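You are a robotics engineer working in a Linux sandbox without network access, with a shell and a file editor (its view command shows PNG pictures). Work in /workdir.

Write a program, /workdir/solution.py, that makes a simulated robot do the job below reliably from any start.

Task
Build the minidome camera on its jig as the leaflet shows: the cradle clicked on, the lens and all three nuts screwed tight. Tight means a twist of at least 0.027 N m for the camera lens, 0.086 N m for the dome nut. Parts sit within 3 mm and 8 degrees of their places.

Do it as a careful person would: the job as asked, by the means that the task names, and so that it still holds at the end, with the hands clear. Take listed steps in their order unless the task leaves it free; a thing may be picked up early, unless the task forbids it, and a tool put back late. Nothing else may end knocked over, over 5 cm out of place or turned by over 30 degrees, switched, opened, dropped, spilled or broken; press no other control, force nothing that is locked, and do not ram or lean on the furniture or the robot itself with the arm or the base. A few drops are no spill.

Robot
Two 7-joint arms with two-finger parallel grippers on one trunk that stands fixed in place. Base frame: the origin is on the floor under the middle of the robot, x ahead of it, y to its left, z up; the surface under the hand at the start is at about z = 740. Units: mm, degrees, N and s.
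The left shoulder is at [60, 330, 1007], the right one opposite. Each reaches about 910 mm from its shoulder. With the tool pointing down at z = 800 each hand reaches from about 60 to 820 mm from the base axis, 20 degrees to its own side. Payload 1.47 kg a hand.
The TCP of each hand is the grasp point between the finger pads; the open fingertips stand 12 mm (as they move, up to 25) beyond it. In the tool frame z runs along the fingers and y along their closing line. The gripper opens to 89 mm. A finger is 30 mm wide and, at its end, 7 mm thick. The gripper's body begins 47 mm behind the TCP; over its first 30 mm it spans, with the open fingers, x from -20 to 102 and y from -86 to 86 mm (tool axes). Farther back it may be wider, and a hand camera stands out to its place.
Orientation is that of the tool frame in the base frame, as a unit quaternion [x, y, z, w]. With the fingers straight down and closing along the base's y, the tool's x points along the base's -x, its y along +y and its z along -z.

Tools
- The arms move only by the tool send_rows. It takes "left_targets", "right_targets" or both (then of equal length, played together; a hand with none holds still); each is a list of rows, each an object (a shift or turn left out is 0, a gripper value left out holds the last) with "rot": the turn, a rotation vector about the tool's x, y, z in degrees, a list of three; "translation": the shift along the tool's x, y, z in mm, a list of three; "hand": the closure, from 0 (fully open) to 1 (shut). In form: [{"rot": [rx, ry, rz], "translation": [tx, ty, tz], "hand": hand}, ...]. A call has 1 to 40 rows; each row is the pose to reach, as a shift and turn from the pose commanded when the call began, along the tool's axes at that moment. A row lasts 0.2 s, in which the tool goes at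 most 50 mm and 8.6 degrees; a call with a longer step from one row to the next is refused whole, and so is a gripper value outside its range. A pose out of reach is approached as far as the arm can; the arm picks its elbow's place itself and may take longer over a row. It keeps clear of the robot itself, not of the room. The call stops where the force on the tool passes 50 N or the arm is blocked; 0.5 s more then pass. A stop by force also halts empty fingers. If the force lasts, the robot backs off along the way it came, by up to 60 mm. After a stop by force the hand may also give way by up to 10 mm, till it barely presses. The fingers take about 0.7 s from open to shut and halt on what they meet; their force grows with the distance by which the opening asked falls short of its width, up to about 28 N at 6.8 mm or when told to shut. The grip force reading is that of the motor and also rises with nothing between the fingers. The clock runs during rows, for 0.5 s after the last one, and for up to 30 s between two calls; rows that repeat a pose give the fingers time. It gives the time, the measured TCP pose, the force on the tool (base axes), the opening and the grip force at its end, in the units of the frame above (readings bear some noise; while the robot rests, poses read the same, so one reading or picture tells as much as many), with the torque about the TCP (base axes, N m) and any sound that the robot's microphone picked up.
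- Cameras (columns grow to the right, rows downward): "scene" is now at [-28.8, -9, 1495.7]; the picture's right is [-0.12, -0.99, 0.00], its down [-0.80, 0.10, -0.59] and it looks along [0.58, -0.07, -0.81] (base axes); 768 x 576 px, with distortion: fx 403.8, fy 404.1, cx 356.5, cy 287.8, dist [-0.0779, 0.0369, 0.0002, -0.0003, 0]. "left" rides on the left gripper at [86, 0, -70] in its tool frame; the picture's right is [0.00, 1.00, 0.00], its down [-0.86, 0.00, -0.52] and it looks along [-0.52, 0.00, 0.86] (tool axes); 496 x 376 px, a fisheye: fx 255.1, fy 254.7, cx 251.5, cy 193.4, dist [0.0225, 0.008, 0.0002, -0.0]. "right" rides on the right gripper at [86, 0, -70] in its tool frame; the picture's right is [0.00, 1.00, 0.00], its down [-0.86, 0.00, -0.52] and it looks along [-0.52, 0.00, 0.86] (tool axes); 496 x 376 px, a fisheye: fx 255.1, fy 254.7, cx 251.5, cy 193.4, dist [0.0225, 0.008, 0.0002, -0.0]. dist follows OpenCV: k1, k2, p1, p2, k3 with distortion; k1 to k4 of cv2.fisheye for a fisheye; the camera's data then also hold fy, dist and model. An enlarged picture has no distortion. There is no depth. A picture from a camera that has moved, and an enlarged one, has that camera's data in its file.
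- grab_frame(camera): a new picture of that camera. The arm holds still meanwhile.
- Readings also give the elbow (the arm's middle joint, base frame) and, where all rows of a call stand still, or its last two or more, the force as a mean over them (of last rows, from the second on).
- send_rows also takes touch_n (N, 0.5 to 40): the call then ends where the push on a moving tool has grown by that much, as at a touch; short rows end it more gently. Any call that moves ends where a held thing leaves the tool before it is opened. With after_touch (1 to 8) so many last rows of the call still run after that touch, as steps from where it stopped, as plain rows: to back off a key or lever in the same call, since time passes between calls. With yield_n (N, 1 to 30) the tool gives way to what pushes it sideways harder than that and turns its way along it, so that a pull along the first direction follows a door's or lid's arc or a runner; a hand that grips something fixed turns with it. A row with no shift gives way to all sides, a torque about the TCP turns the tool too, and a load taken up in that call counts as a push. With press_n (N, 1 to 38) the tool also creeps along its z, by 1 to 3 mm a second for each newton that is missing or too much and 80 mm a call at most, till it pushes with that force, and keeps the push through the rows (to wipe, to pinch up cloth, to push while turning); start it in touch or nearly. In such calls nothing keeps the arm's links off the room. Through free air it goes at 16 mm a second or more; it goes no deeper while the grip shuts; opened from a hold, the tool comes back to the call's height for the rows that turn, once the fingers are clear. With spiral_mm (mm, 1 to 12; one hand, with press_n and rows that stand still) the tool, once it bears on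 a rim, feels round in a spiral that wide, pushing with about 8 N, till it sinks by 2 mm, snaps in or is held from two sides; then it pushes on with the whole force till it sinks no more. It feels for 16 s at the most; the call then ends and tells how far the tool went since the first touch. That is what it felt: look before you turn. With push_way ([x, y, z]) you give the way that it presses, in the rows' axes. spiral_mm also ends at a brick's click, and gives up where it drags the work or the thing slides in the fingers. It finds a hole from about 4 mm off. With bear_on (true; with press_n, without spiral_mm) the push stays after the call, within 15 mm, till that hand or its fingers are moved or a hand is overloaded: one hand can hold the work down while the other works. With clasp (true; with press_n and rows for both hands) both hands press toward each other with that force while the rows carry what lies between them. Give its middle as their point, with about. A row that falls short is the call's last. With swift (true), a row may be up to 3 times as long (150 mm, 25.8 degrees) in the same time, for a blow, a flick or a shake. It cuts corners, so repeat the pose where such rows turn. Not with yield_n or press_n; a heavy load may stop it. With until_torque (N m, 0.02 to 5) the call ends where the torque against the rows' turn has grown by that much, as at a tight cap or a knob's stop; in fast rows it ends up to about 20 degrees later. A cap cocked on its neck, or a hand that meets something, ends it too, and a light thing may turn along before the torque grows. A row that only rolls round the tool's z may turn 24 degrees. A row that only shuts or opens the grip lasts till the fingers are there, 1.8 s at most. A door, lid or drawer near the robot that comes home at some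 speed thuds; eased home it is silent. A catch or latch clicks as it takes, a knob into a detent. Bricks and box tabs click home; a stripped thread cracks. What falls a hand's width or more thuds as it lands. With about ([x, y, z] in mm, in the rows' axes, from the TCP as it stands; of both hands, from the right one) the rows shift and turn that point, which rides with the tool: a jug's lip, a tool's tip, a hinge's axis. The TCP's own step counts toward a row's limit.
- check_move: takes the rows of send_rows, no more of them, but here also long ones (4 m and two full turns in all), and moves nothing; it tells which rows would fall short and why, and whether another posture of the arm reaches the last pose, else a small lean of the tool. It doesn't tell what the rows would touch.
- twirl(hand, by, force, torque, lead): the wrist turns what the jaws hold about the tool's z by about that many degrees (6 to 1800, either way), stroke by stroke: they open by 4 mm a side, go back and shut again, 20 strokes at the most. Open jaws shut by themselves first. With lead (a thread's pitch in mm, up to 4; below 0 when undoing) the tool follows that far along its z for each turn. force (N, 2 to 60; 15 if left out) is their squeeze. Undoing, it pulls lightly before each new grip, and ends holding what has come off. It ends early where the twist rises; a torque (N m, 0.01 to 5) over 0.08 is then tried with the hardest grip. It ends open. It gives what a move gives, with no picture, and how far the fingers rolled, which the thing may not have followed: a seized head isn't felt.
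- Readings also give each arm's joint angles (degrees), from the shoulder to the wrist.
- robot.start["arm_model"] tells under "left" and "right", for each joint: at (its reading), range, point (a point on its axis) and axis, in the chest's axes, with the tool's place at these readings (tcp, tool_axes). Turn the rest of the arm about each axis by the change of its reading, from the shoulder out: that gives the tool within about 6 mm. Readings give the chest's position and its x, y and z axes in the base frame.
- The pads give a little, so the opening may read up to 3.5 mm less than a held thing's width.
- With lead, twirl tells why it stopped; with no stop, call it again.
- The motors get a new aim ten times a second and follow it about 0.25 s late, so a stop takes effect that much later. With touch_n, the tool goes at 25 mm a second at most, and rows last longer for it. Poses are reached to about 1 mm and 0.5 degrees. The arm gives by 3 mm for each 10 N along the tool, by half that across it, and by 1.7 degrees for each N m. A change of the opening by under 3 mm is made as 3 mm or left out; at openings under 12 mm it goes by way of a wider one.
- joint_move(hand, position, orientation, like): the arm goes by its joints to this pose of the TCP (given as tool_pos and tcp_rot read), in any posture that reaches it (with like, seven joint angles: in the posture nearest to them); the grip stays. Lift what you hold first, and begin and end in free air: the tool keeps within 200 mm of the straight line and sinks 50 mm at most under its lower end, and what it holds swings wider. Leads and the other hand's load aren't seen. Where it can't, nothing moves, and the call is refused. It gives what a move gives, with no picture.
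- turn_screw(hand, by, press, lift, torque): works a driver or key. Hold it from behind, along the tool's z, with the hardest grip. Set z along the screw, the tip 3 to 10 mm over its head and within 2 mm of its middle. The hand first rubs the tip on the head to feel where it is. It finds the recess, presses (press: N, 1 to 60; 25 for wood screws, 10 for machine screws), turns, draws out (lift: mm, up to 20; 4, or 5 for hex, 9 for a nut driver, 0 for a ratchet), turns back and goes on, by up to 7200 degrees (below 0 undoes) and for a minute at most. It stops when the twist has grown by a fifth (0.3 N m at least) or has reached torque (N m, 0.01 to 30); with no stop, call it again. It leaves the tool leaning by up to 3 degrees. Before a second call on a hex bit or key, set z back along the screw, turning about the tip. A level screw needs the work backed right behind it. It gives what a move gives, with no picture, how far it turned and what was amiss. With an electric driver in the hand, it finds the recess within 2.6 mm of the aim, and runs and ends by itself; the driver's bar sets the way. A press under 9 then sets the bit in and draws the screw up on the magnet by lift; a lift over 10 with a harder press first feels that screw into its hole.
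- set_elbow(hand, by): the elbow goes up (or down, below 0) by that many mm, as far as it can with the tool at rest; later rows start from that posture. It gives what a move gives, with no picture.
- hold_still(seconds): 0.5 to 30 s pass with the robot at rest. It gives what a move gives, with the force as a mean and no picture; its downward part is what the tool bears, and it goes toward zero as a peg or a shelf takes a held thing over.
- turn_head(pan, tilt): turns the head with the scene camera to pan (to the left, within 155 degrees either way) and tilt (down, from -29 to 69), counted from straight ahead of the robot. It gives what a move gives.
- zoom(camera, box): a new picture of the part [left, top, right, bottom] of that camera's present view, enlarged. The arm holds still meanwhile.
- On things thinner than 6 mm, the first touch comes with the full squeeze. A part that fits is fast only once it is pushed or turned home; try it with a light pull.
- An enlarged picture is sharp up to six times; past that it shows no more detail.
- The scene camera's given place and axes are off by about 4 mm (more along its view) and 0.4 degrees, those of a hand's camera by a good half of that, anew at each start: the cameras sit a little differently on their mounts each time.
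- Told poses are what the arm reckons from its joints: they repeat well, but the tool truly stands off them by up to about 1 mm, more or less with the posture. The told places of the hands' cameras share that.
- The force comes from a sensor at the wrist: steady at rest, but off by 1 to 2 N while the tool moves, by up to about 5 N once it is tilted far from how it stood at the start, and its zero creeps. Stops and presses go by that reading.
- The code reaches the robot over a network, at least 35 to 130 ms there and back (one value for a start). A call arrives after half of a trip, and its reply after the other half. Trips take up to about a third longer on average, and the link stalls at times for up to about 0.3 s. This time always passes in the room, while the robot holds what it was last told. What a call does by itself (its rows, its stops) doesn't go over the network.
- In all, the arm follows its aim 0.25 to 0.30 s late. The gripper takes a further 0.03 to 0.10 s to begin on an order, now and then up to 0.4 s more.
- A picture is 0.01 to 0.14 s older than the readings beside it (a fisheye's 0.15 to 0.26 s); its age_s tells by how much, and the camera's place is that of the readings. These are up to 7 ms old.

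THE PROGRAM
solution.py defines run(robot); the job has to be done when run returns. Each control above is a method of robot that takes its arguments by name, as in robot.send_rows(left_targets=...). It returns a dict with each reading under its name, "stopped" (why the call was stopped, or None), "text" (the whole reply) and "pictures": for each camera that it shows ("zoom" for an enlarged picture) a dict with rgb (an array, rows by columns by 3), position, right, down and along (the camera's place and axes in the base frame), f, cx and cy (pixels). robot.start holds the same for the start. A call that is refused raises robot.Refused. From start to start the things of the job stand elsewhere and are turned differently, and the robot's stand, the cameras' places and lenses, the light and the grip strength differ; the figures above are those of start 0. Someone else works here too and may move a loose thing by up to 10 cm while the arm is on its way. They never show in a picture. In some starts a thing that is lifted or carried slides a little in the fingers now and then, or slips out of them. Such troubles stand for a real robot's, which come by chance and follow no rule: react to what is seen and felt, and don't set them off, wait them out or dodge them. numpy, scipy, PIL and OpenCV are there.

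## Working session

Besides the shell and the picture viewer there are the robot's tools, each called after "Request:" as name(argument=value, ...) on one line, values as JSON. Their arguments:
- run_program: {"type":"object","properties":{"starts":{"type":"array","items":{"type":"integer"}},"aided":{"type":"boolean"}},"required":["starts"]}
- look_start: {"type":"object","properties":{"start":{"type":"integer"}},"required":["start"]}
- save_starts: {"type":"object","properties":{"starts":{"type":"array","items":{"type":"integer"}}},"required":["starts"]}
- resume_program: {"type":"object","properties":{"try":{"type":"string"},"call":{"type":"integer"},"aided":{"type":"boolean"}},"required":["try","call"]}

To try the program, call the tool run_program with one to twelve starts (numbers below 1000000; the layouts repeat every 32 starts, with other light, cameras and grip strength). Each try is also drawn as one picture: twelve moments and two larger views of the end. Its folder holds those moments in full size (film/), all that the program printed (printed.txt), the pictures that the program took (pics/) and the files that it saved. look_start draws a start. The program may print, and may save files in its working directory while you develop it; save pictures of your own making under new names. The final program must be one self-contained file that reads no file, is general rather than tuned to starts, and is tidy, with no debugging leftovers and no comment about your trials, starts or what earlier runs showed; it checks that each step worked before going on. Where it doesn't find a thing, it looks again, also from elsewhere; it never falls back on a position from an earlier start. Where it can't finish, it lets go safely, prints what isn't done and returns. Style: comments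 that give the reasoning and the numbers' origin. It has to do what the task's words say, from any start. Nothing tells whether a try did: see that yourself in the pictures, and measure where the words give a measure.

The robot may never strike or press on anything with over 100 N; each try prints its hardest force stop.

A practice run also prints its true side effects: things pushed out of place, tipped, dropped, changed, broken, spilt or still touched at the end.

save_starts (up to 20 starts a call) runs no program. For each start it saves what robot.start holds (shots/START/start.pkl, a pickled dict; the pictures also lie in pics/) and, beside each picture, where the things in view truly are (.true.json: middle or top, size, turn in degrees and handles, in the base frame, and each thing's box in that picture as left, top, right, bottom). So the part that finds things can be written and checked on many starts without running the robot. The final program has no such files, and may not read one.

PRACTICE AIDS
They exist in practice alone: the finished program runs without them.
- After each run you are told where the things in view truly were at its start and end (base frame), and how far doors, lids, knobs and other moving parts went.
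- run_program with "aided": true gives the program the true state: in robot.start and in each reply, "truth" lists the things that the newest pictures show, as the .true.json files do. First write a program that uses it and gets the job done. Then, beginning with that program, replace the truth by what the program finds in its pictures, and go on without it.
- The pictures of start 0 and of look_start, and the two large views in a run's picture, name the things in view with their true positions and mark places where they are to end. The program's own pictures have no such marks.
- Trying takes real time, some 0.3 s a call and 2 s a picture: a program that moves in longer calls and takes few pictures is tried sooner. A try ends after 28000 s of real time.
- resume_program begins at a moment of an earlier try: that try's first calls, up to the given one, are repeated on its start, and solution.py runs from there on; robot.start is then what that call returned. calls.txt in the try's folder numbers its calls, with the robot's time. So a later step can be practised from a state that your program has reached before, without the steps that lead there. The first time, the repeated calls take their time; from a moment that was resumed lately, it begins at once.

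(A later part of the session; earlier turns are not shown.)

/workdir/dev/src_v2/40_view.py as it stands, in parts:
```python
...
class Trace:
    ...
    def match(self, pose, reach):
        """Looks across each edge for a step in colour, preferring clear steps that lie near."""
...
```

View /workdir/start0/pics/000_scene.png

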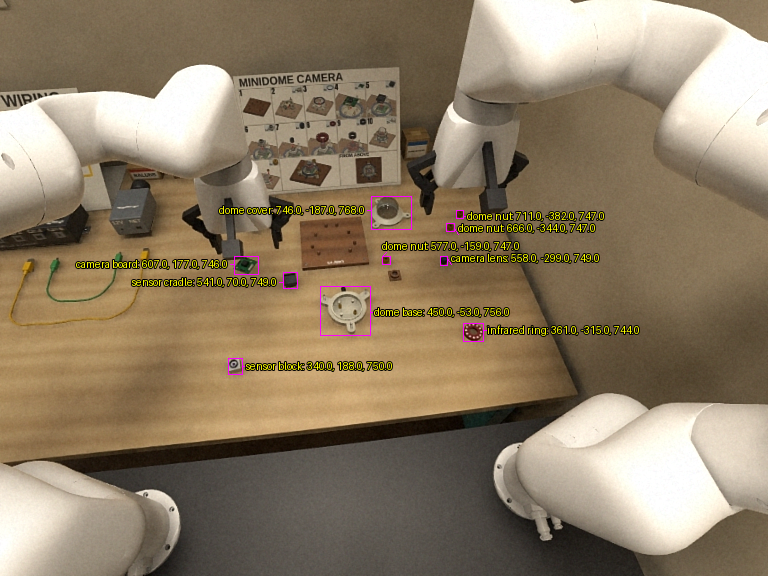

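```bash
cd /workdir && cut -c1-170 runs/024_start9/printed.txt | grep -v '^  *[0-9]* *[0-9]*s r' | head -150; ls runs/024_start9 | head -30; cat dev/t_survey.py
```

```text
   plan right tilt 0 0.1s yaw 180 -> 180 goal [701.48 -40.3  773.9 ] [  6.  22.  -0. 104.  -0.  54.   6.]
      fit 236 nut [ 613.57 -276.24  740.66] yaw -0.1 lean 0.0 sup 0.86 | moved [-1.54 -0.47  0.66  0.  ] | free lean 0.7 0.87
        -> [ 613.28 -276.24  740.  ] moved [-1.83 -0.47  0.  ] rise 0.66
      fit 238 nut [ 613.74 -275.98  740.44] yaw -0.1 lean 0.0 sup 0.88 | moved [0.47 0.26 0.44 0.  ] | free lean 0.4 0.87
        -> [ 613.4  -275.98  740.  ] moved [0.13 0.26 0.  ] rise 0.44
   truth [([644.0, -30.0, 796.0], 30.0, 0), ([703.0, -40.0, 805.0], -51.0, 0), ([773.0, -74.0, 747.0], 107.0, 0), ([585.0, -197.0, 747.0], 45.0, 0)] real 14
      fit 243 nut [702.18 -40.39 798.67] yaw -0.2 lean 0.0 sup 0.78 | moved [ 0.66 -0.04  0.57  0.  ] | free lean 0.7 0.74
        -> [701.66 -40.38 798.1 ] moved [ 0.15 -0.03  0.  ] rise 0.57
      fit 243 closed [647.72 -39.81 752.27] yaw -0.0 lean 0.0 sup 0.56 | moved [0.24 0.36 0.27 0.12] | free lean 0.4 0.60
        -> [647.49 -39.81 752.  ] moved [0.01 0.36 0.12] rise 0.27
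height 4.701319336918118
None
      fit 256 nut [700.39 -39.98 775.26] yaw -0.0 lean 0.0 sup 0.86 | moved [-1.07 -0.18  1.35  0.  ] | free lean 0.5 0.85
        -> [699.4  -39.98 773.91] moved [-2.07 -0.18  0.  ] rise 1.35
   truth [([643.0, -30.0, 796.0], 30.0, 0), ([701.0, -39.0, 782.0], -3.0, 0), ([773.0, -74.0, 747.0], 107.0, 0), ([585.0, -197.0, 747.0], 45.0, 0)] real 167
   plan right tilt 0 0.0s yaw -165 -> -60 goal [620.6    6.67 773.9 ] [ 14.  20.  -0. 108.  -0.  52.  -1.]
      fit 260 nut [ 583.84 -197.01  740.52] yaw 119.9 lean 0.0 sup 0.89 | moved [-1.73  0.24  0.52  0.  ] | free lean 0.7 0.87
        -> [ 583.62 -197.06  740.  ] moved [-1.95  0.18  0.  ] rise 0.52
      fit 262 nut [ 583.85 -197.28  740.35] yaw 119.9 lean 0.0 sup 0.88 | moved [ 0.23 -0.21  0.35  0.  ] | free lean 0.3 0.88
        -> [ 583.59 -197.34  740.  ] moved [-0.03 -0.28  0.  ] rise 0.35
   truth [([643.0, -30.0, 796.0], 30.0, 0), ([701.0, -39.0, 782.0], -3.0, 0), ([773.0, -74.0, 747.0], 107.0, 0), ([620.0, 9.0, 805.0], 154.0, 1)] real 183
      fit 267 nut [620.26   7.06 797.54] yaw -135.2 lean 0.2 sup 0.76 | moved [-0.02  0.17  0.34  0.  ] | free lean 0.9 0.85
        -> [620.41   6.79 797.2 ] moved [ 0.12 -0.09  0.  ] rise 0.34
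      fit 267 closed [647.72 -40.34 752.31] yaw -0.0 lean 0.0 sup 0.49 | moved [ 0.24 -0.18  0.31  0.1 ] | free lean 0.3 0.50
        -> [647.85 -40.58 752.  ] moved [ 0.37 -0.41  0.1 ] rise 0.31
height 4.100777688813878
None
      fit 280 nut [620.95   6.13 774.91] yaw -135.0 lean 0.0 sup 0.84 | moved [ 0.1  -0.07  1.6   0.  ] | free lean 0.4 0.82
        -> [621.52   5.12 773.32] moved [ 0.67 -1.08  0.  ] rise 1.60
   truth [([643.0, -30.0, 796.0], 30.0, 0), ([702.0, -40.0, 782.0], -3.0, 0), ([773.0, -74.0, 747.0], 107.0, 0), ([621.0, 7.0, 782.0], -157.0, 0)] real 408
   plan right tilt 16 0.1s yaw -165 -> -120 goal [620.36 -86.87 773.9 ] [21. 46. -0. 71. -2. 47.  6.]
      fit 285 nut [771.03 -75.05 739.96] yaw -120.1 lean 0.0 sup 0.92 | moved [ 0.65  0.38 -0.04  0.  ] | free lean 0.8 0.92
        -> [771.03 -75.05 740.  ] moved [0.65 0.39 0.  ] rise -0.04
      fit 287 nut [771.62 -75.04 740.67] yaw -120.1 lean 0.0 sup 0.78 | moved [0.59 0.   0.67 0.  ] | free lean 0.3 0.77
        -> [771.33 -75.12 740.  ] moved [ 0.3  -0.07  0.  ] rise 0.67
   truth [([643.0, -30.0, 796.0], 30.0, 0), ([702.0, -40.0, 782.0], -3.0, 0), ([621.0, -86.0, 804.0], 152.0, 0), ([621.0, 7.0, 782.0], -157.0, 0)] real 424
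      fit 292 nut [619.94 -87.3  796.56] yaw -75.2 lean 0.1 sup 0.83 | moved [-0.14 -0.28 -0.44  0.  ] | free lean 0.6 0.83
        -> [620.06 -87.1  797.  ] moved [-0.02 -0.08  0.  ] rise -0.44
      fit 292 closed [646.78 -40.09 750.74] yaw -0.3 lean 0.0 sup 0.73 | moved [-0.7   0.07 -1.26 -0.12] | free lean 0.7 0.72
        -> [647.01 -39.72 752.  ] moved [-0.47  0.45 -0.12] rise -1.26
height 4.90145855257299
None
      fit 305 nut [619.82 -85.98 774.63] yaw -75.3 lean 0.1 sup 0.88 | moved [0.08 0.4  0.59 0.  ] | free lean 0.4 0.87
        -> [619.7  -86.19 774.04] moved [-0.04  0.19  0.  ] rise 0.59
   truth [([643.0, -28.0, 796.0], 30.0, 0), ([702.0, -38.0, 782.0], -3.0, 0), ([621.0, -85.0, 782.0], -136.0, 0), ([621.0, 9.0, 782.0], -157.0, 0)] real 728
== round 0 [701.46 -39.81 773.91]
   turned 64 zero -0.020 -0.020 tq -0.010 [ 0.4 -0.4  0. ]  
   turned 128 zero -0.020 0.000 tq -0.010 [ 0.3 -0.3 -0.3]  
   turned 192 zero -0.010 -0.010 tq -0.010 [-0.1 -1.1  0. ]  
   turned 256 zero -0.019 -0.019 tq -0.011 [ 0.5 -0.6 -0.1]  
   open tq 0.010
      fit 326 nut [701.55 -39.66 774.7 ] yaw 0.0 lean 0.0 sup 0.89 | moved [0.1  0.12 1.35 0.  ] | free lean 0.5 0.88
        -> [700.56 -39.67 773.35] moved [-0.89  0.12  0.  ] rise 1.35
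   truth [([643.0, -29.0, 796.0], 30.0, 0), ([702.0, -39.0, 781.0], 100.0, 0), ([621.0, -85.0, 782.0], -136.0, 0), ([622.0, 8.0, 782.0], -157.0, 0)] real 807
== round 0 [620.85   6.2  773.32]
   turned 64 zero -0.020 -0.010 tq -0.020 [ 0.1 -0.4 -0.1]  
   turned 128 zero -0.010 -0.010 tq -0.020 [ 0.2 -1.1  0.1]  
   turned 192 zero -0.020 -0.010 tq -0.010 [ 0.4 -0.8 -0.2]  
   turned 256 zero -0.020 -0.010 tq -0.020 [ 0.1 -0.9 -0.1]  
   open tq -0.000
      fit 347 nut [620.59   6.01 774.36] yaw -135.1 lean 0.0 sup 0.85 | moved [-0.3  -0.15  1.62  0.  ] | free lean 0.3 0.84
        -> [621.17   4.99 772.74] moved [ 0.27 -1.17  0.  ] rise 1.62
   truth [([643.0, -30.0, 796.0], 30.0, 0), ([702.0, -39.0, 781.0], 100.0, 0), ([621.0, -86.0, 782.0], -136.0, 0), ([621.0, 7.0, 781.0], -51.0, 0)] real 896
== round 0 [619.74 -86.38 774.04]
   turned 64 zero 0.010 0.010 tq 0.039 [ 0.7 -1.4 -0.3]  
   turned 128 zero 0.010 -0.001 tq 0.009 [ 1.  -1.2 -0.2]  
   turned 192 zero 0.020 0.009 tq 0.010 [-0.4 -1.1 -0.2]  
   turned 256 zero -0.000 0.009 tq 0.010 [ 0.2 -0.6  0. ]  
   open tq 0.038
      fit 368 nut [620.3  -86.18 774.44] yaw -75.3 lean 0.1 sup 0.88 | moved [0.57 0.22 1.01 0.  ] | free lean 0.5 0.88
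        -> [620.09 -86.53 773.42] moved [ 0.36 -0.13  0.  ] rise 1.01
   truth [([643.0, -28.0, 796.0], 30.0, 0), ([702.0, -38.0, 781.0], 100.0, 0), ([621.0, -85.0, 781.0], -35.0, 0), ([621.0, 8.0, 781.0], -51.0, 0)] real 1001
== round 1 [701.45 -39.78 773.35]
   turned 64 zero -0.020 -0.010 tq -0.010 [ 0.4 -0.2  0. ]  
   turned 128 zero -0.030 -0.010 tq 0.020 [ 0.3 -0.4  0.1]  
   turned 192 zero -0.020 -0.020 tq 0.030 [ 0.5 -1.2  0. ]  
   turned 230 zero -0.010 -0.010 tq -0.030 [ 0.5 -0.3 -0.1] stopped in row 6 (right hand): the torque grew by the amount 
     + 3 tq 0.030 [ 0.2 -0.7  0.1] 
     + 6 tq -0.000 [ 0.3 -0.7  0. ] 
     + 9 tq -0.010 [ 0.1 -0.6  0. ] 
     + 12 tq 0.010 [ 0.2 -0.9 -0.2] 
     + 15 tq 0.050 [ 0.2 -1.2  0.1] 
     + 18 tq 0.040 [ 0.5 -1.3 -0.1] 
     + 21 tq 0.040 [-0.1 -1.   0.1] 
     + 24 tq 0.060 [ 0.2 -0.6 -0.3] 
     + 27 tq 0.050 [ 0.3 -0.8 -0.3] 
   turned 241 zero -0.019 -0.010 tq -0.020 [ 0.7 -0.6 -0.3] stopped in row 3 (right hand): the torque grew by the amount 
     + 3 tq 0.070 [ 1.2 -1.1 -0.1] 
     + 6 tq 0.090 [-0.2 -2.   0.2] 
     + 9 tq 0.070 [ 0.5 -1.3 -0.2] 
     + 12 tq 0.110 [ 0.4 -1.  -0.1] 
     + 15 tq 0.110 [ 0.1 -1.4 -0.1] 
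     + 18 tq 0.120 [ 0.2 -0.9  0.1] 
     + 21 tq 0.110 [ 0.6 -1.  -0.4] 
     + 24 tq 0.120 [ 0.7 -0.9 -0.2] 
     + 27 tq 0.110 [ 0.6 -0.7 -0.3] 
     + 30 tq 0.130 [ 0.3 -0.7 -0.2] 
   turned 242 zero -0.020 -0.009 tq -0.051 [ 0.4  0.1 -0.3] stopped in row 2 (right hand): the torque grew by the amount 
     + 3 tq 0.080 [ 0.2 -0.3 -0.4] 
     + 6 tq 0.110 [ 0.3 -0.7 -0.1] 
     + 9 tq 0.130 [ 0.5 -1.  -0.3] 
     + 12 tq 0.151 [ 1.  -0.7 -0.5] 
   open tq 0.000
      fit 418 nut [701.26 -40.42 773.98] yaw 0.0 lean 0.0 sup 0.87 | moved [-0.2  -0.63  1.2   0.  ] | free lean 0.6 0.86
        -> [700.37 -40.43 772.78] moved [-1.08 -0.64  0.  ] rise 1.20
   truth [([643.0, -29.0, 796.0], 29.0, 0), ([702.0, -40.0, 781.0], 168.0, 0), ([620.0, -85.0, 781.0], -35.0, 0), ([622.0, 8.0, 781.0], -52.0, 0)] real 1158
== round 1 [620.9    6.15 772.74]
   turned 64 zero -0.010 -0.000 tq 0.040 [ 0.7 -1.1 -0.4]  
   turned 118 zero -0.020 -0.010 tq -0.039 [ 0.  -1.2 -0.3] stopped in row 8 (right hand): the torque grew by the amount 
     + 3 tq 0.070 [ 0.2 -0.3 -0.7] 
     + 6 tq 0.060 [ 0.1 -0.3 -0.9] 
     + 9 tq 0.100 [ 0.5 -1.1 -0.7] 
     + 12 tq 0.060 [ 0.8 -1.1 -0.6] 
   turned 120 zero -0.020 -0.000 tq -0.000 [-0.1 -0.5 -0.1] stopped in row 2 (right hand): the torque grew by the amount 
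     + 3 tq 0.070 [ 0.6 -0.6 -0.6] 
     + 6 tq 0.040 [ 1.2 -0.1 -0.3] 
     + 9 tq 0.110 [ 0.4  1.5 -0.5] 
     + 12 tq 0.100 [ 0.2  0.  -0.7] 
     + 15 tq 0.090 [ 1.1  0.1 -0.6] 
     + 18 tq 0.060 [ 1.   0.2 -0.3] 
     + 21 tq 0.090 [ 0.9 -0.2 -0.6] 
     + 24 tq 0.120 [ 1.1  1.6 -0.5] 
     + 27 tq 0.100 [ 0.2  0.3 -0.2] 
     + 30 tq 0.110 [ 0.7 -0.1 -0.5] 
   turned 120 zero -0.010 0.000 tq -0.020 [ 0.2  0.1 -0.1] stopped in row 2 (right hand): the torque grew by the amount 
     + 3 tq 0.090 [ 0.9 -0.2 -0.5] 
     + 6 tq 0.100 [ 1.3 -0.4 -0.6] 
     + 9 tq 0.080 [ 0.7 -0.7 -0.5] 
     + 12 tq 0.090 [ 0.4 -0.4 -0.4] 
     + 15 tq 0.100 [ 0.6 -0.8 -0.5] 
     + 18 tq 0.090 [ 0.9 -0.9 -0.4] 
     + 21 tq 0.110 [ 0.4 -0.8 -0.4] 
     + 24 tq 0.120 [ 0.8 -0.9 -0.7] 
     + 27 tq 0.140 [ 0.8 -0.8 -0.4] 
     + 30 tq 0.120 [ 0.7 -0.5 -0.4] 
   turned 121 zero -0.020 0.010 tq -0.030 [ 0.1 -0.4 -0.3] stopped in row 2 (right hand): the torque grew by the amount 
     + 3 tq 0.109 [ 1.1  0.  -0.4] 
     + 6 tq 0.050 [ 0.4  0.  -0.6] 
     + 9 tq 0.070 [ 0.5 -0.1 -0.8] 
     + 12 tq 0.060 [ 0.8 -0.7 -0.6] 
     + 15 tq 0.040 [ 0.3 -0.8 -0.2] 
     + 18 tq 0.020 [ 0.6 -0.8 -0.9] 
     + 21 tq -0.010 [ 0.4 -1.  -0.3] 
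     + 24 tq 0.060 [ 0.4 -0.9 -0.6] 
     + 27 tq 0.090 [ 0.8 -1.  -0.4] 
     + 30 tq 0.120 [ 0.2 -0.8 -0.5] 
   turned 122 zero -0.010 -0.000 tq -0.050 [ 1.1 -0.7 -0.2] stopped in row 2 (right hand): the torque grew by the amount 
     + 3 tq 0.100 [ 0.9 -0.7 -0.3] 
     + 6 tq 0.080 [ 0.9 -1.1 -0.5] 
     + 9 tq 0.070 [ 0.9 -0.6 -0.6] 
calls.txt
film
film.png
o236.jpg
o238.jpg
o243.jpg
o256.jpg
o260.jpg
o262.jpg
o267.jpg
o280.jpg
o285.jpg
o287.jpg
o292.jpg
o305.jpg
o326.jpg
o347.jpg
o368.jpg
o418.jpg
o521.jpg
o544.jpg
o557.jpg
o573.jpg
o587.jpg
pics
printed.txt
solution.py
state_12_down.pkl
v236_nut.pkl
v238_nut.pkl
import sys; sys.path.insert(0,'dev')
from lib import *
NAME={'dome base':BASE,'dome cover':COVER,'blue sealing ring':SEAL,'camera board':BOARD,'sensor cradle':CRADLE,'sensor block':BLOCK,'camera lens':LENS,'infrared ring':INFRARED,'lens hood':HOOD,'dome nut':NUT}
ims=[]
for f in sorted(glob.glob('runs/006_start*/survey.pkl')):
    d=pickle.load(open(f,'rb')); t0=time.time(); S=Survey([View(t) for t in d['tiles']]); t1=time.time()
    J,q=S.jig(); T=d['scene']['truth']; r=[t for t in T if 'sealing' in t['name']][0]['centre']
    err=J[:2,3]-[r[0]-97.6,r[1]-189.9]; known=S.cover(JIG,J); wall=S.wall(J)
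    tall=wider_than(S.clutter(known),120)
    found=S.parts([*NAME.values(),NUT,NUT],tall); out=[]
    for k,p in found:
        known|=S.cover(k.bulk,p); out.append(int(min(norm(p[:2,3]-err-t['centre'][:2]) for t in T if NAME.get(t['name']) is k)))
    c=S.clutter(known); b=wider_than(c,50)
    im=(S.rgb*.8).astype(np.uint8); im[c]=(0,255,0); im[b]=(255,255,0); im[tall]=(255,0,0); im[:,int(wall-MAP_CORNER[1])]=(0,0,255)
    ims.append(cv2.resize(im[::-1,::-1,::-1],None,fx=.42,fy=.42,interpolation=cv2.INTER_AREA))
    print(f[9:16],'wall',round(wall-J[1,3]),len(found),out,round(time.time()-t0,1))
mosaic(ims,3,'pics/a.png')
```

```bash
cd /workdir && python3 - <<'E'
import re,glob,collections
S=collections.defaultdict(list)
for f in sorted(glob.glob('runs/01[3-9]*/printed.txt')+glob.glob('runs/02*/printed.txt')):
    for l in open(f):
        m=re.match(r'\s+fit (\d+) (\w+) \[\s*(\S+)\s+(\S+)\s+(\S+)\s*\].* sup (\S+) \|',l)
        if m: S[m[2]].append((round(float(m[5].rstrip(']'))),float(m[6])))
for k,v in S.items():
    by=collections.defaultdict(list)
    for z,s in v: by[int(z//6*6)].append(s)
    print(k,' | '.join('%d: %s'%(z,' '.join('%d'%(100*x) for x in sorted(s))) for z,s in sorted(by.items())))
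E
cat runs/0[12]*/printed.txt | grep -o 'w[0-9.]*/[0-9]* .*' | cut -d' ' -f2- | sed 's/row [0-9]*/row N/' | cut -c1-140 | sort | uniq -c | sort -rn | head -20
grep -v '^  *[0-9]* *[0-9]*s r' runs/024_start9/printed.txt | cut -c1-120 | tail -n +150 | grep -v '^     +' | head -50; grep -A12 'round 2' runs/024_start9/printed.txt | grep -v '^  *[0-9]* *[0-9]*s r' | cut -c1-80 | head -40
```

```text
other 96: 83 88 91 91 94 | 102: 78 79 81 83 86 88 88 92 92 93 95
jig 750: 0 43 52 71 72 84 86 86 87 87 88 90 91
base 18: 81 | 738: 56 63 68 81 82 82 83 83 85 86 86 86 87 87 | 744: 48 | 750: 51 52 55 61 68 81 81 81 82 82 82 83 83 84 85 86 | 774: 78 79 81 83
ring 24: 59 | 750: 66 67 77 77 78 79 84 87 87 91 | 762: 65 68 73 81 | 780: 78 82 85
board 30: 87 | 738: 56 69 71 74 80 80 81 84 85 85 88 88 89 | 762: 45 55 73 83 83 | 780: 68 74 84
cradle 30: 62 | 738: 9 44 70 79 80 90 93 | 756: 17 | 762: 55 72 74 | 768: 77 | 786: 62
block 30: 66 | 738: 59 84 89 90 93 | 774: 74 76 84 86 | 798: 67
lens 30: 53 | 738: 41 62 74 74 76 78 81 82 | 792: 64 76 96 | 810: 49
ir 738: 95 95 | 792: 94 | 822: 91
hood 738: 80 81 85 87 | 798: 82 | 822: 48 48
cover 738: 82 83 84 84 | 768: 85 | 798: 86
nut 738: 78 79 81 85 86 86 86 87 87 88 88 88 88 89 89 89 89 92 94 95 | 768: 14 86 | 774: 30 84 84 85 86 86 86 87 87 87 87 88 88 88 89 89 | 792: 83 84 85 | 798: 74 74 76 78 78 82 83
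closed 750: 49 54 56 56 57 73 79
   1241 
     36 stopped in row N (right hand): TOUCH
     24 stopped in row N (left hand): TOUCH
      5  heard=snap
      4 the twist at the wrist rose to the torque asked for fingers rolled=1.0 strokes=2
      4 stopped in row N (right hand): the held thing left the tool; the commanded pose is now the measured one
      3  fingers rolled=90.0 strokes=2
      3  fingers rolled=360.0 strokes=4
      2 the twist at the wrist rose to the torque asked for fingers rolled=10.0 strokes=2
      2 stopped in row N (right hand): the torque grew by the amount asked; the commanded pose is now the measured one
      1 stopped in row N (left hand): the force on the tool changed by as much as was asked; the commanded pose now li stopped in row 6 (left hand)=
   turned 122 zero -0.020 0.030 tq 0.010 [ 0.7 -0.7 -0.4] stopped in row 2 (right hand): the torque grew by the amount 
   turned 122 zero -0.010 0.010 tq 0.020 [ 1.  -0.8 -0.4] stopped in row 2 (right hand): the torque grew by the amount 
   turned 128 zero -0.010 -0.030 tq -0.090 [ 0.1 -1.5 -0.3] stopped in row 3 (right hand): the torque grew by the amount
   open tq -0.010
      fit 521 nut [620.42   6.34 773.82] yaw -135.1 lean 0.0 sup 0.86 | moved [-0.47  0.18  1.39  0.  ] | free lean 0.4 
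        -> [620.91   5.46 772.43] moved [ 0.02 -0.7   0.  ] rise 1.39
   truth [([642.0, -29.0, 796.0], 30.0, 0), ([701.0, -40.0, 781.0], 169.0, 0), ([620.0, -86.0, 781.0], -35.0, 0), ([621.
== round 1 [619.73 -86.4  773.42]
   turned 64 zero -0.011 0.019 tq 0.080 [ 0.1 -1.3 -0.3]  
   turned 128 zero 0.021 -0.001 tq 0.059 [ 0.3 -0.9 -0.3] stopped in row 8 (right hand): the torque grew by the amount 
   turned 181 zero -0.010 0.019 tq 0.018 [-0.4 -1.3 -0.1] stopped in row 8 (right hand): the torque grew by the amount 
   open tq 0.056
      fit 544 nut [620.37 -86.3  773.92] yaw -75.3 lean 0.1 sup 0.87 | moved [0.67 0.15 0.87 0.  ] | free lean 0.3 0.88
        -> [620.2  -86.6  773.05] moved [ 0.49 -0.15  0.  ] rise 0.87
   truth [([643.0, -28.0, 795.0], 30.0, 0), ([702.0, -38.0, 781.0], 170.0, 0), ([621.0, -85.0, 781.0], 138.0, 0), ([621.
== round 2 [701.45 -39.79 772.78]
   turned 6 zero -0.020 -0.030 tq -0.070 [ 0.3 -0.1 -0.3] stopped in row 3 (right hand): the torque grew by the amount 
   open tq 0.000
      fit 557 nut [701.31 -40.36 774.37] yaw 0.0 lean 0.0 sup 0.86 | moved [-0.15 -0.57  1.56  0.  ] | free lean 0.6 0.8
        -> [700.17 -40.37 772.81] moved [-1.29 -0.58  0.  ] rise 1.56
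   truth [([643.0, -29.0, 795.0], 29.0, 0), ([702.0, -40.0, 781.0], 170.0, 0), ([621.0, -85.0, 781.0], 138.0, 0), ([622.
== round 2 [620.9    6.15 772.43]
   turned 6 zero -0.020 -0.020 tq -0.110 [ 0.8 -1.3 -0.4] stopped in row 3 (right hand): the torque grew by the amount 
   open tq 0.000
      fit 573 nut [620.68   6.13 773.9 ] yaw -135.1 lean 0.0 sup 0.84 | moved [-0.21 -0.02  1.5   0.  ] | free lean 0.3 
        -> [621.21   5.18 772.4 ] moved [ 0.32 -0.97  0.  ] rise 1.50
   truth [([642.0, -29.0, 795.0], 30.0, 0), ([701.0, -40.0, 781.0], 170.0, 0), ([620.0, -86.0, 781.0], 138.0, 0), ([621.
== round 2 [619.7  -86.45 773.05]
   turned 2 zero -0.001 0.008 tq 0.040 [-0.3 -1.8  0.8] stopped in row 2 (right hand): the torque grew by the amount 
   open tq 0.020
      fit 587 nut [619.45 -86.37 773.95] yaw -75.3 lean 0.1 sup 0.88 | moved [-0.26  0.06  0.91  0.  ] | free lean 0.4 0
        -> [619.27 -86.68 773.04] moved [-0.44 -0.25  0.  ] rise 0.91
   truth [([643.0, -29.0, 795.0], 29.0, 0), ([702.0, -40.0, 781.0], 169.0, 0), ([620.0, -85.0, 781.0], 125.0, 0), ([622.
== round 2 [701.45 -39.79 772.78]
   turned 6 zero -0.020 -0.030 tq -0.070 [ 0.3 -0.1 -0.3] stopped in row 3 (righ
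     + 3 tq 0.141 [ 0.1 -2.5 -0.3] 
   open tq 0.000
      fit 557 nut [701.31 -40.36 774.37] yaw 0.0 lean 0.0 sup 0.86 | moved [-0.1
        -> [700.17 -40.37 772.81] moved [-1.29 -0.58  0.  ] rise 1.56
   truth [([643.0, -29.0, 795.0], 29.0, 0), ([702.0, -40.0, 781.0], 170.0, 0), (
== round 2 [620.9    6.15 772.43]
   turned 6 zero -0.020 -0.020 tq -0.110 [ 0.8 -1.3 -0.4] stopped in row 3 (righ
     + 3 tq 0.090 [ 0.6 -0.5 -0.5] 
     + 6 tq 0.130 [ 0.6 -1.  -0.5] 
     + 9 tq 0.120 [ 0.2 -1.2 -0.4] 
     + 12 tq 0.170 [ 0.5 -1.  -0.6] 
   open tq 0.000
      fit 573 nut [620.68   6.13 773.9 ] yaw -135.1 lean 0.0 sup 0.84 | moved [-
        -> [621.21   5.18 772.4 ] moved [ 0.32 -0.97  0.  ] rise 1.50
   truth [([642.0, -29.0, 795.0], 30.0, 0), ([701.0, -40.0, 781.0], 170.0, 0), (
== round 2 [619.7  -86.45 773.05]
   turned 2 zero -0.001 0.008 tq 0.040 [-0.3 -1.8  0.8] stopped in row 2 (right 
     + 3 tq 0.100 [ 0.3 -1.3 -0.3] 
     + 6 tq 0.140 [ 0.3 -0.8 -0.3] 
   open tq 0.020
      fit 587 nut [619.45 -86.37 773.95] yaw -75.3 lean 0.1 sup 0.88 | moved [-0
        -> [619.27 -86.68 773.04] moved [-0.44 -0.25  0.  ] rise 0.91
   truth [([643.0, -29.0, 795.0], 29.0, 0), ([702.0, -40.0, 781.0], 169.0, 0), (
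```

```bash
cd /workdir && grep -H -E 'fit [0-9]+ .* sup 0\.[0-5]' runs/01[3-9]*/printed.txt runs/02*/printed.txt | sed 's/printed.txt: *//; s/runs.//' | cut -c1-170; ls runs/*/v*.pkl | sed 's/runs.//' | tr '\n' ' ' | cut -c1-3000
```

```text
013_start14/fit 31 jig [699.73 -87.4  752.  ] yaw 0.1 lean 0.0 sup 0.43 | moved [-0.07  0.34  0.    0.1 ] | z free [0.01 0.05 0.09] 0.43
013_start14/fit 36 base [698.55 -88.81 752.  ] yaw 0.2 lean 0.0 sup 0.52 | moved [ 1.16 -1.41  0.    0.12] | z free [-0.82  0.05 -1.81] 0.85
013_start14/fit 48 ring [ -7.66 -37.78  25.04] yaw -120.7 lean 16.2 sup 0.59 | moved [ 1.35 -0.53  0.    0.  ] | z free [ 0.67  0.51 -1.39] 0.82
013_start14/fit 73 board [560.36  60.65 740.  ] yaw -177.9 lean 0.0 sup 0.56 | moved [-0.    0.02  0.   -0.16] | z free [-1.61  0.11 -2.85] 0.86
013_start14/fit 79 base [698.3  -88.66 752.  ] yaw 0.7 lean 0.0 sup 0.55 | moved [-0.13 -0.21  0.    0.48] | z free [ 0.7   0.44 -1.65] 0.77
013_start14/fit 84 board [697.41 -88.44 764.  ] yaw 0.0 lean 0.0 sup 0.45 | moved [-0.89  0.22  0.   -0.7 ] | z free [ 1.47  0.09 -2.8 ] 0.87
013_start14/fit 90 cradle [500.87 161.17 740.  ] yaw 63.1 lean 0.0 sup 0.44 | moved [0.06 0.32 0.   0.05] | z free [-0.66 -0.8  -1.39] 0.79
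013_start14/fit 95 board [698.51 -88.79 764.  ] yaw -0.7 lean 0.0 sup 0.55 | moved [ 1.1  -0.35  0.   -0.66] | z free [-1.47  0.14 -2.59] 0.66
013_start14/fit 112 block [453.1 100.6 740. ] yaw 31.6 lean 0.0 sup 0.59 | moved [0.71 0.21 0.   0.94] | z free [-1.   -0.58 -1.5 ] 0.76
013_start14/fit 117 cradle [697.53 -88.18 766.  ] yaw 0.4 lean 0.0 sup 0.55 | moved [-0.28  0.53  0.    0.58] | z free [-1.09  0.26 -1.85] 0.76
013_start14/fit 143 lens [561.17  60.78 740.  ] yaw 4.7 lean 0.0 sup 0.41 | moved [0.65 0.49 0.   2.86] | z free [-1.14 -0.65 -1.41] 0.73
013_start14/fit 148 lens [-0.51 -0.22 30.34] yaw -132.6 lean 0.3 sup 0.53 | moved [0.07 0.37 0.   0.  ] | z free [-0.02 -0.    0.02] 0.54
013_start15/fit 27 base [408.38 -14.05 740.  ] yaw 35.2 lean 0.0 sup 0.57 | moved [ 0.05  0.87  0.   -0.24] | z free [-0.58 -0.99 -1.69] 0.81
016_start14/fit 44 jig [700.42 -87.94 752.  ] yaw -0.0 lean 0.0 sup 0.00 | moved [0. 0. 0. 0.] | free lean 0.2 0.65
016_start9/fit 45 jig [650.38 -39.82 750.77] yaw 0.0 lean 0.0 sup 0.52 | moved [ 1.66  0.52 -1.23  0.  ] | free lean 1.3 0.50
018_start0/fit 96 cradle [539.98  67.34 737.64] yaw 8.3 lean 0.0 sup 0.09 | moved [ 0.17 -2.52 -2.36  4.53] | free lean 1.5 0.09
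018_start0/fit 96 cradle [541.96  82.53 755.6 ] yaw 1.7 lean 20.2 sup 0.17 | moved [ 2.15 12.66  8.6  -1.97] | free lean 20.3 0.16
018_start9/fit 144 lens [649.21 -39.94 812.31] yaw 29.6 lean 0.2 sup 0.49 | moved [0.23 0.02 0.2  0.  ] | free lean 0.3 0.48
020_start9/fit 210 hood [646.5  -40.84 825.59] yaw 30.2 lean 0.1 sup 0.48 | moved [-0.66 -0.51 -1.01  0.  ] | free lean 2.9 0.58
020_start9/fit 210 hood [646.55 -40.85 825.65] yaw 30.2 lean 0.1 sup 0.48 | moved [-0.57 -0.37  0.45  0.  ] | free lean 2.9 0.58
021_start9/fit 402 base [647.59 -40.09 752.83] yaw -0.3 lean 0.0 sup 0.51 | moved [ 1.17  0.04  0.83 -0.05] | free lean 0.4 0.54
021_start9/fit 591 nut [620.74   8.17 773.74] yaw -135.3 lean 0.0 sup 0.30 | moved [-0.36  1.92 -0.16  0.  ] | free lean 3.2 0.37
021_start9/fit 603 base [645.89 -45.9  749.11] yaw -0.2 lean 0.0 sup 0.48 | moved [-2.   -5.26 -2.89  0.09] | free lean 3.1 0.48
021_start9/fit 792 nut [621.15 -94.49 771.82] yaw -75.2 lean 0.0 sup 0.14 | moved [ 1.94 -2.78 -2.08  0.  ] | free lean 1.5 0.14
022_start9/fit 243 closed [647.73 -39.68 752.04] yaw 0.0 lean 0.0 sup 0.58 | moved [0.25 0.49 0.04 0.14] | free lean 0.4 0.61
023_start9/fit 243 closed [647.81 -39.91 752.48] yaw -0.0 lean 0.0 sup 0.57 | moved [0.33 0.26 0.48 0.12] | free lean 0.5 0.62
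023_start9/fit 338 closed [648.47 -40.16 752.12] yaw -0.1 lean 0.0 sup 0.54 | moved [0.99 0.01 0.12 0.05] | free lean 0.3 0.54
024_start9/fit 243 closed [647.72 -39.81 752.27] yaw -0.0 lean 0.0 sup 0.56 | moved [0.24 0.36 0.27 0.12] | free lean 0.4 0.60
024_start9/fit 267 closed [647.72 -40.34 752.31] yaw -0.0 lean 0.0 sup 0.49 | moved [ 0.24 -0.18  0.31  0.1 ] | free lean 0.3 0.50
007_start2/v001_other.pkl 007_start2/v002_other.pkl 007_start2/v017_jig.pkl 007_start2/v021_base.pkl 007_start2/v023_base.pkl 007_start2/v028_base.pkl 007_start2/v028_jig.pkl 007_start2/v033_base.pkl 007_start2/v037_ring.pkl 007_start2/v039_ring.pkl 007_start9/v001_other.pkl 007_start9/v002_other.pkl 007_start9/v018_jig.pkl 007_start9/v021_base.pkl 007_start9/v023_base.pkl 007_start9/v028_base.pkl 007_start9/v028_jig.pkl 007_start9/v033_base.pkl 007_start9/v038_ring.pkl 007_start9/v040_ring.pkl 009_start2/v001_other.pkl 009_start2/v002_other.pkl 009_start2/v017_jig.pkl 009_start2/v021_jig.pkl 009_start2/v025_base.pkl 009_start2/v027_base.pkl 009_start2/v032_base.pkl 009_start2/v032_jig.pkl 009_start2/v037_base.pkl 009_start2/v041_ring.pkl 009_start2/v043_ring.pkl 009_start2/v048_base.pkl 009_start2/v048_ring.pkl 009_start2/v053_ring.pkl 009_start2/v057_board.pkl 009_start2/v059_board.pkl 009_start2/v064_base.pkl 009_start2/v064_board.pkl 009_start2/v069_board.pkl 009_start2/v073_cradle.pkl 009_start2/v075_cradle.pkl 009_start2/v087_cradle.pkl 009_start2/v089_cradle.pkl 009_start2/v094_board.pkl 009_start2/v094_cradle.pkl 009_start2/v106_cradle.pkl 009_start9/v001_other.pkl 009_start9/v002_other.pkl 009_start9/v017_jig.pkl 009_start9/v022_jig.pkl 009_start9/v025_base.pkl 009_start9/v027_base.pkl 009_start9/v032_base.pkl 009_start9/v032_jig.pkl 009_start9/v037_base.pkl 009_start9/v042_ring.pkl 009_start9/v044_ring.pkl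 009_start9/v049_base.pkl 009_start9/v049_ring.pkl 009_start9/v054_ring.pkl 009_start9/v058_board.pkl 009_start9/v060_board.pkl 009_start9/v065_base.pkl 009_start9/v065_board.pkl 009_start9/v070_board.pkl 009_start9/v074_cradle.pkl 009_start9/v076_cradle.pkl 009_start9/v081_board.pkl 009_start9/v081_cradle.pkl 009_start9/v093_cradle.pkl 012_start14/v001_other.pkl 012_start14/v002_other.pkl 012_start14/v017_jig.pkl 012_start14/v021_jig.pkl 012_start14/v024_base.pkl 012_start14/v026_base.pkl 012_start14/v031_base.pkl 012_start14/v031_jig.pkl 012_start14/v036_base.pkl 012_start14/v041_ring.pkl 012_start14/v043_ring.pkl 012_start14/v048_base.pkl 012_start14/v048_ring.pkl 012_start14/v053_ring.pkl 012_start14/v057_board.pkl 012_start14/v059_board.pkl 012_start14/v071_board.pkl 012_start14/v073_board.pkl 012_start15/v001_other.pkl 012_start15/v002_other.pkl 012_start15/v018_jig.pkl 012_start15/v022_jig.pkl 012_start15/v025_base.pkl 012_start15/v027_base.pkl 012_start15/v032_base.pkl 012_start15/v032_jig.pkl 012_start15/v037_base.pkl 012_start15/v042_ring.pkl 012_start15/v044_ring.pkl 012_start15/v049_base.pkl 012_start15/v049_ring.pkl 012_start15/v054_ring.pkl 012_start15/v058_board.pkl 012_start15/v060_board.pkl 012_start15/v065_base.pkl 012_start15/v065_board.pkl 012_start15/v070_board.pkl 012_start15/v075_cradle.pkl 012_start15/v077_cradle.pkl 012_start15/v082_board.pkl 012_start15/v082_cradle.pkl 012_start15/v087_cradle.pkl 012_start15/v097_block.pkl 012_start15/v099_block.pkl 012_start15/v104_block.pkl 012_start15/v104_cradle.pkl 012_st
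```

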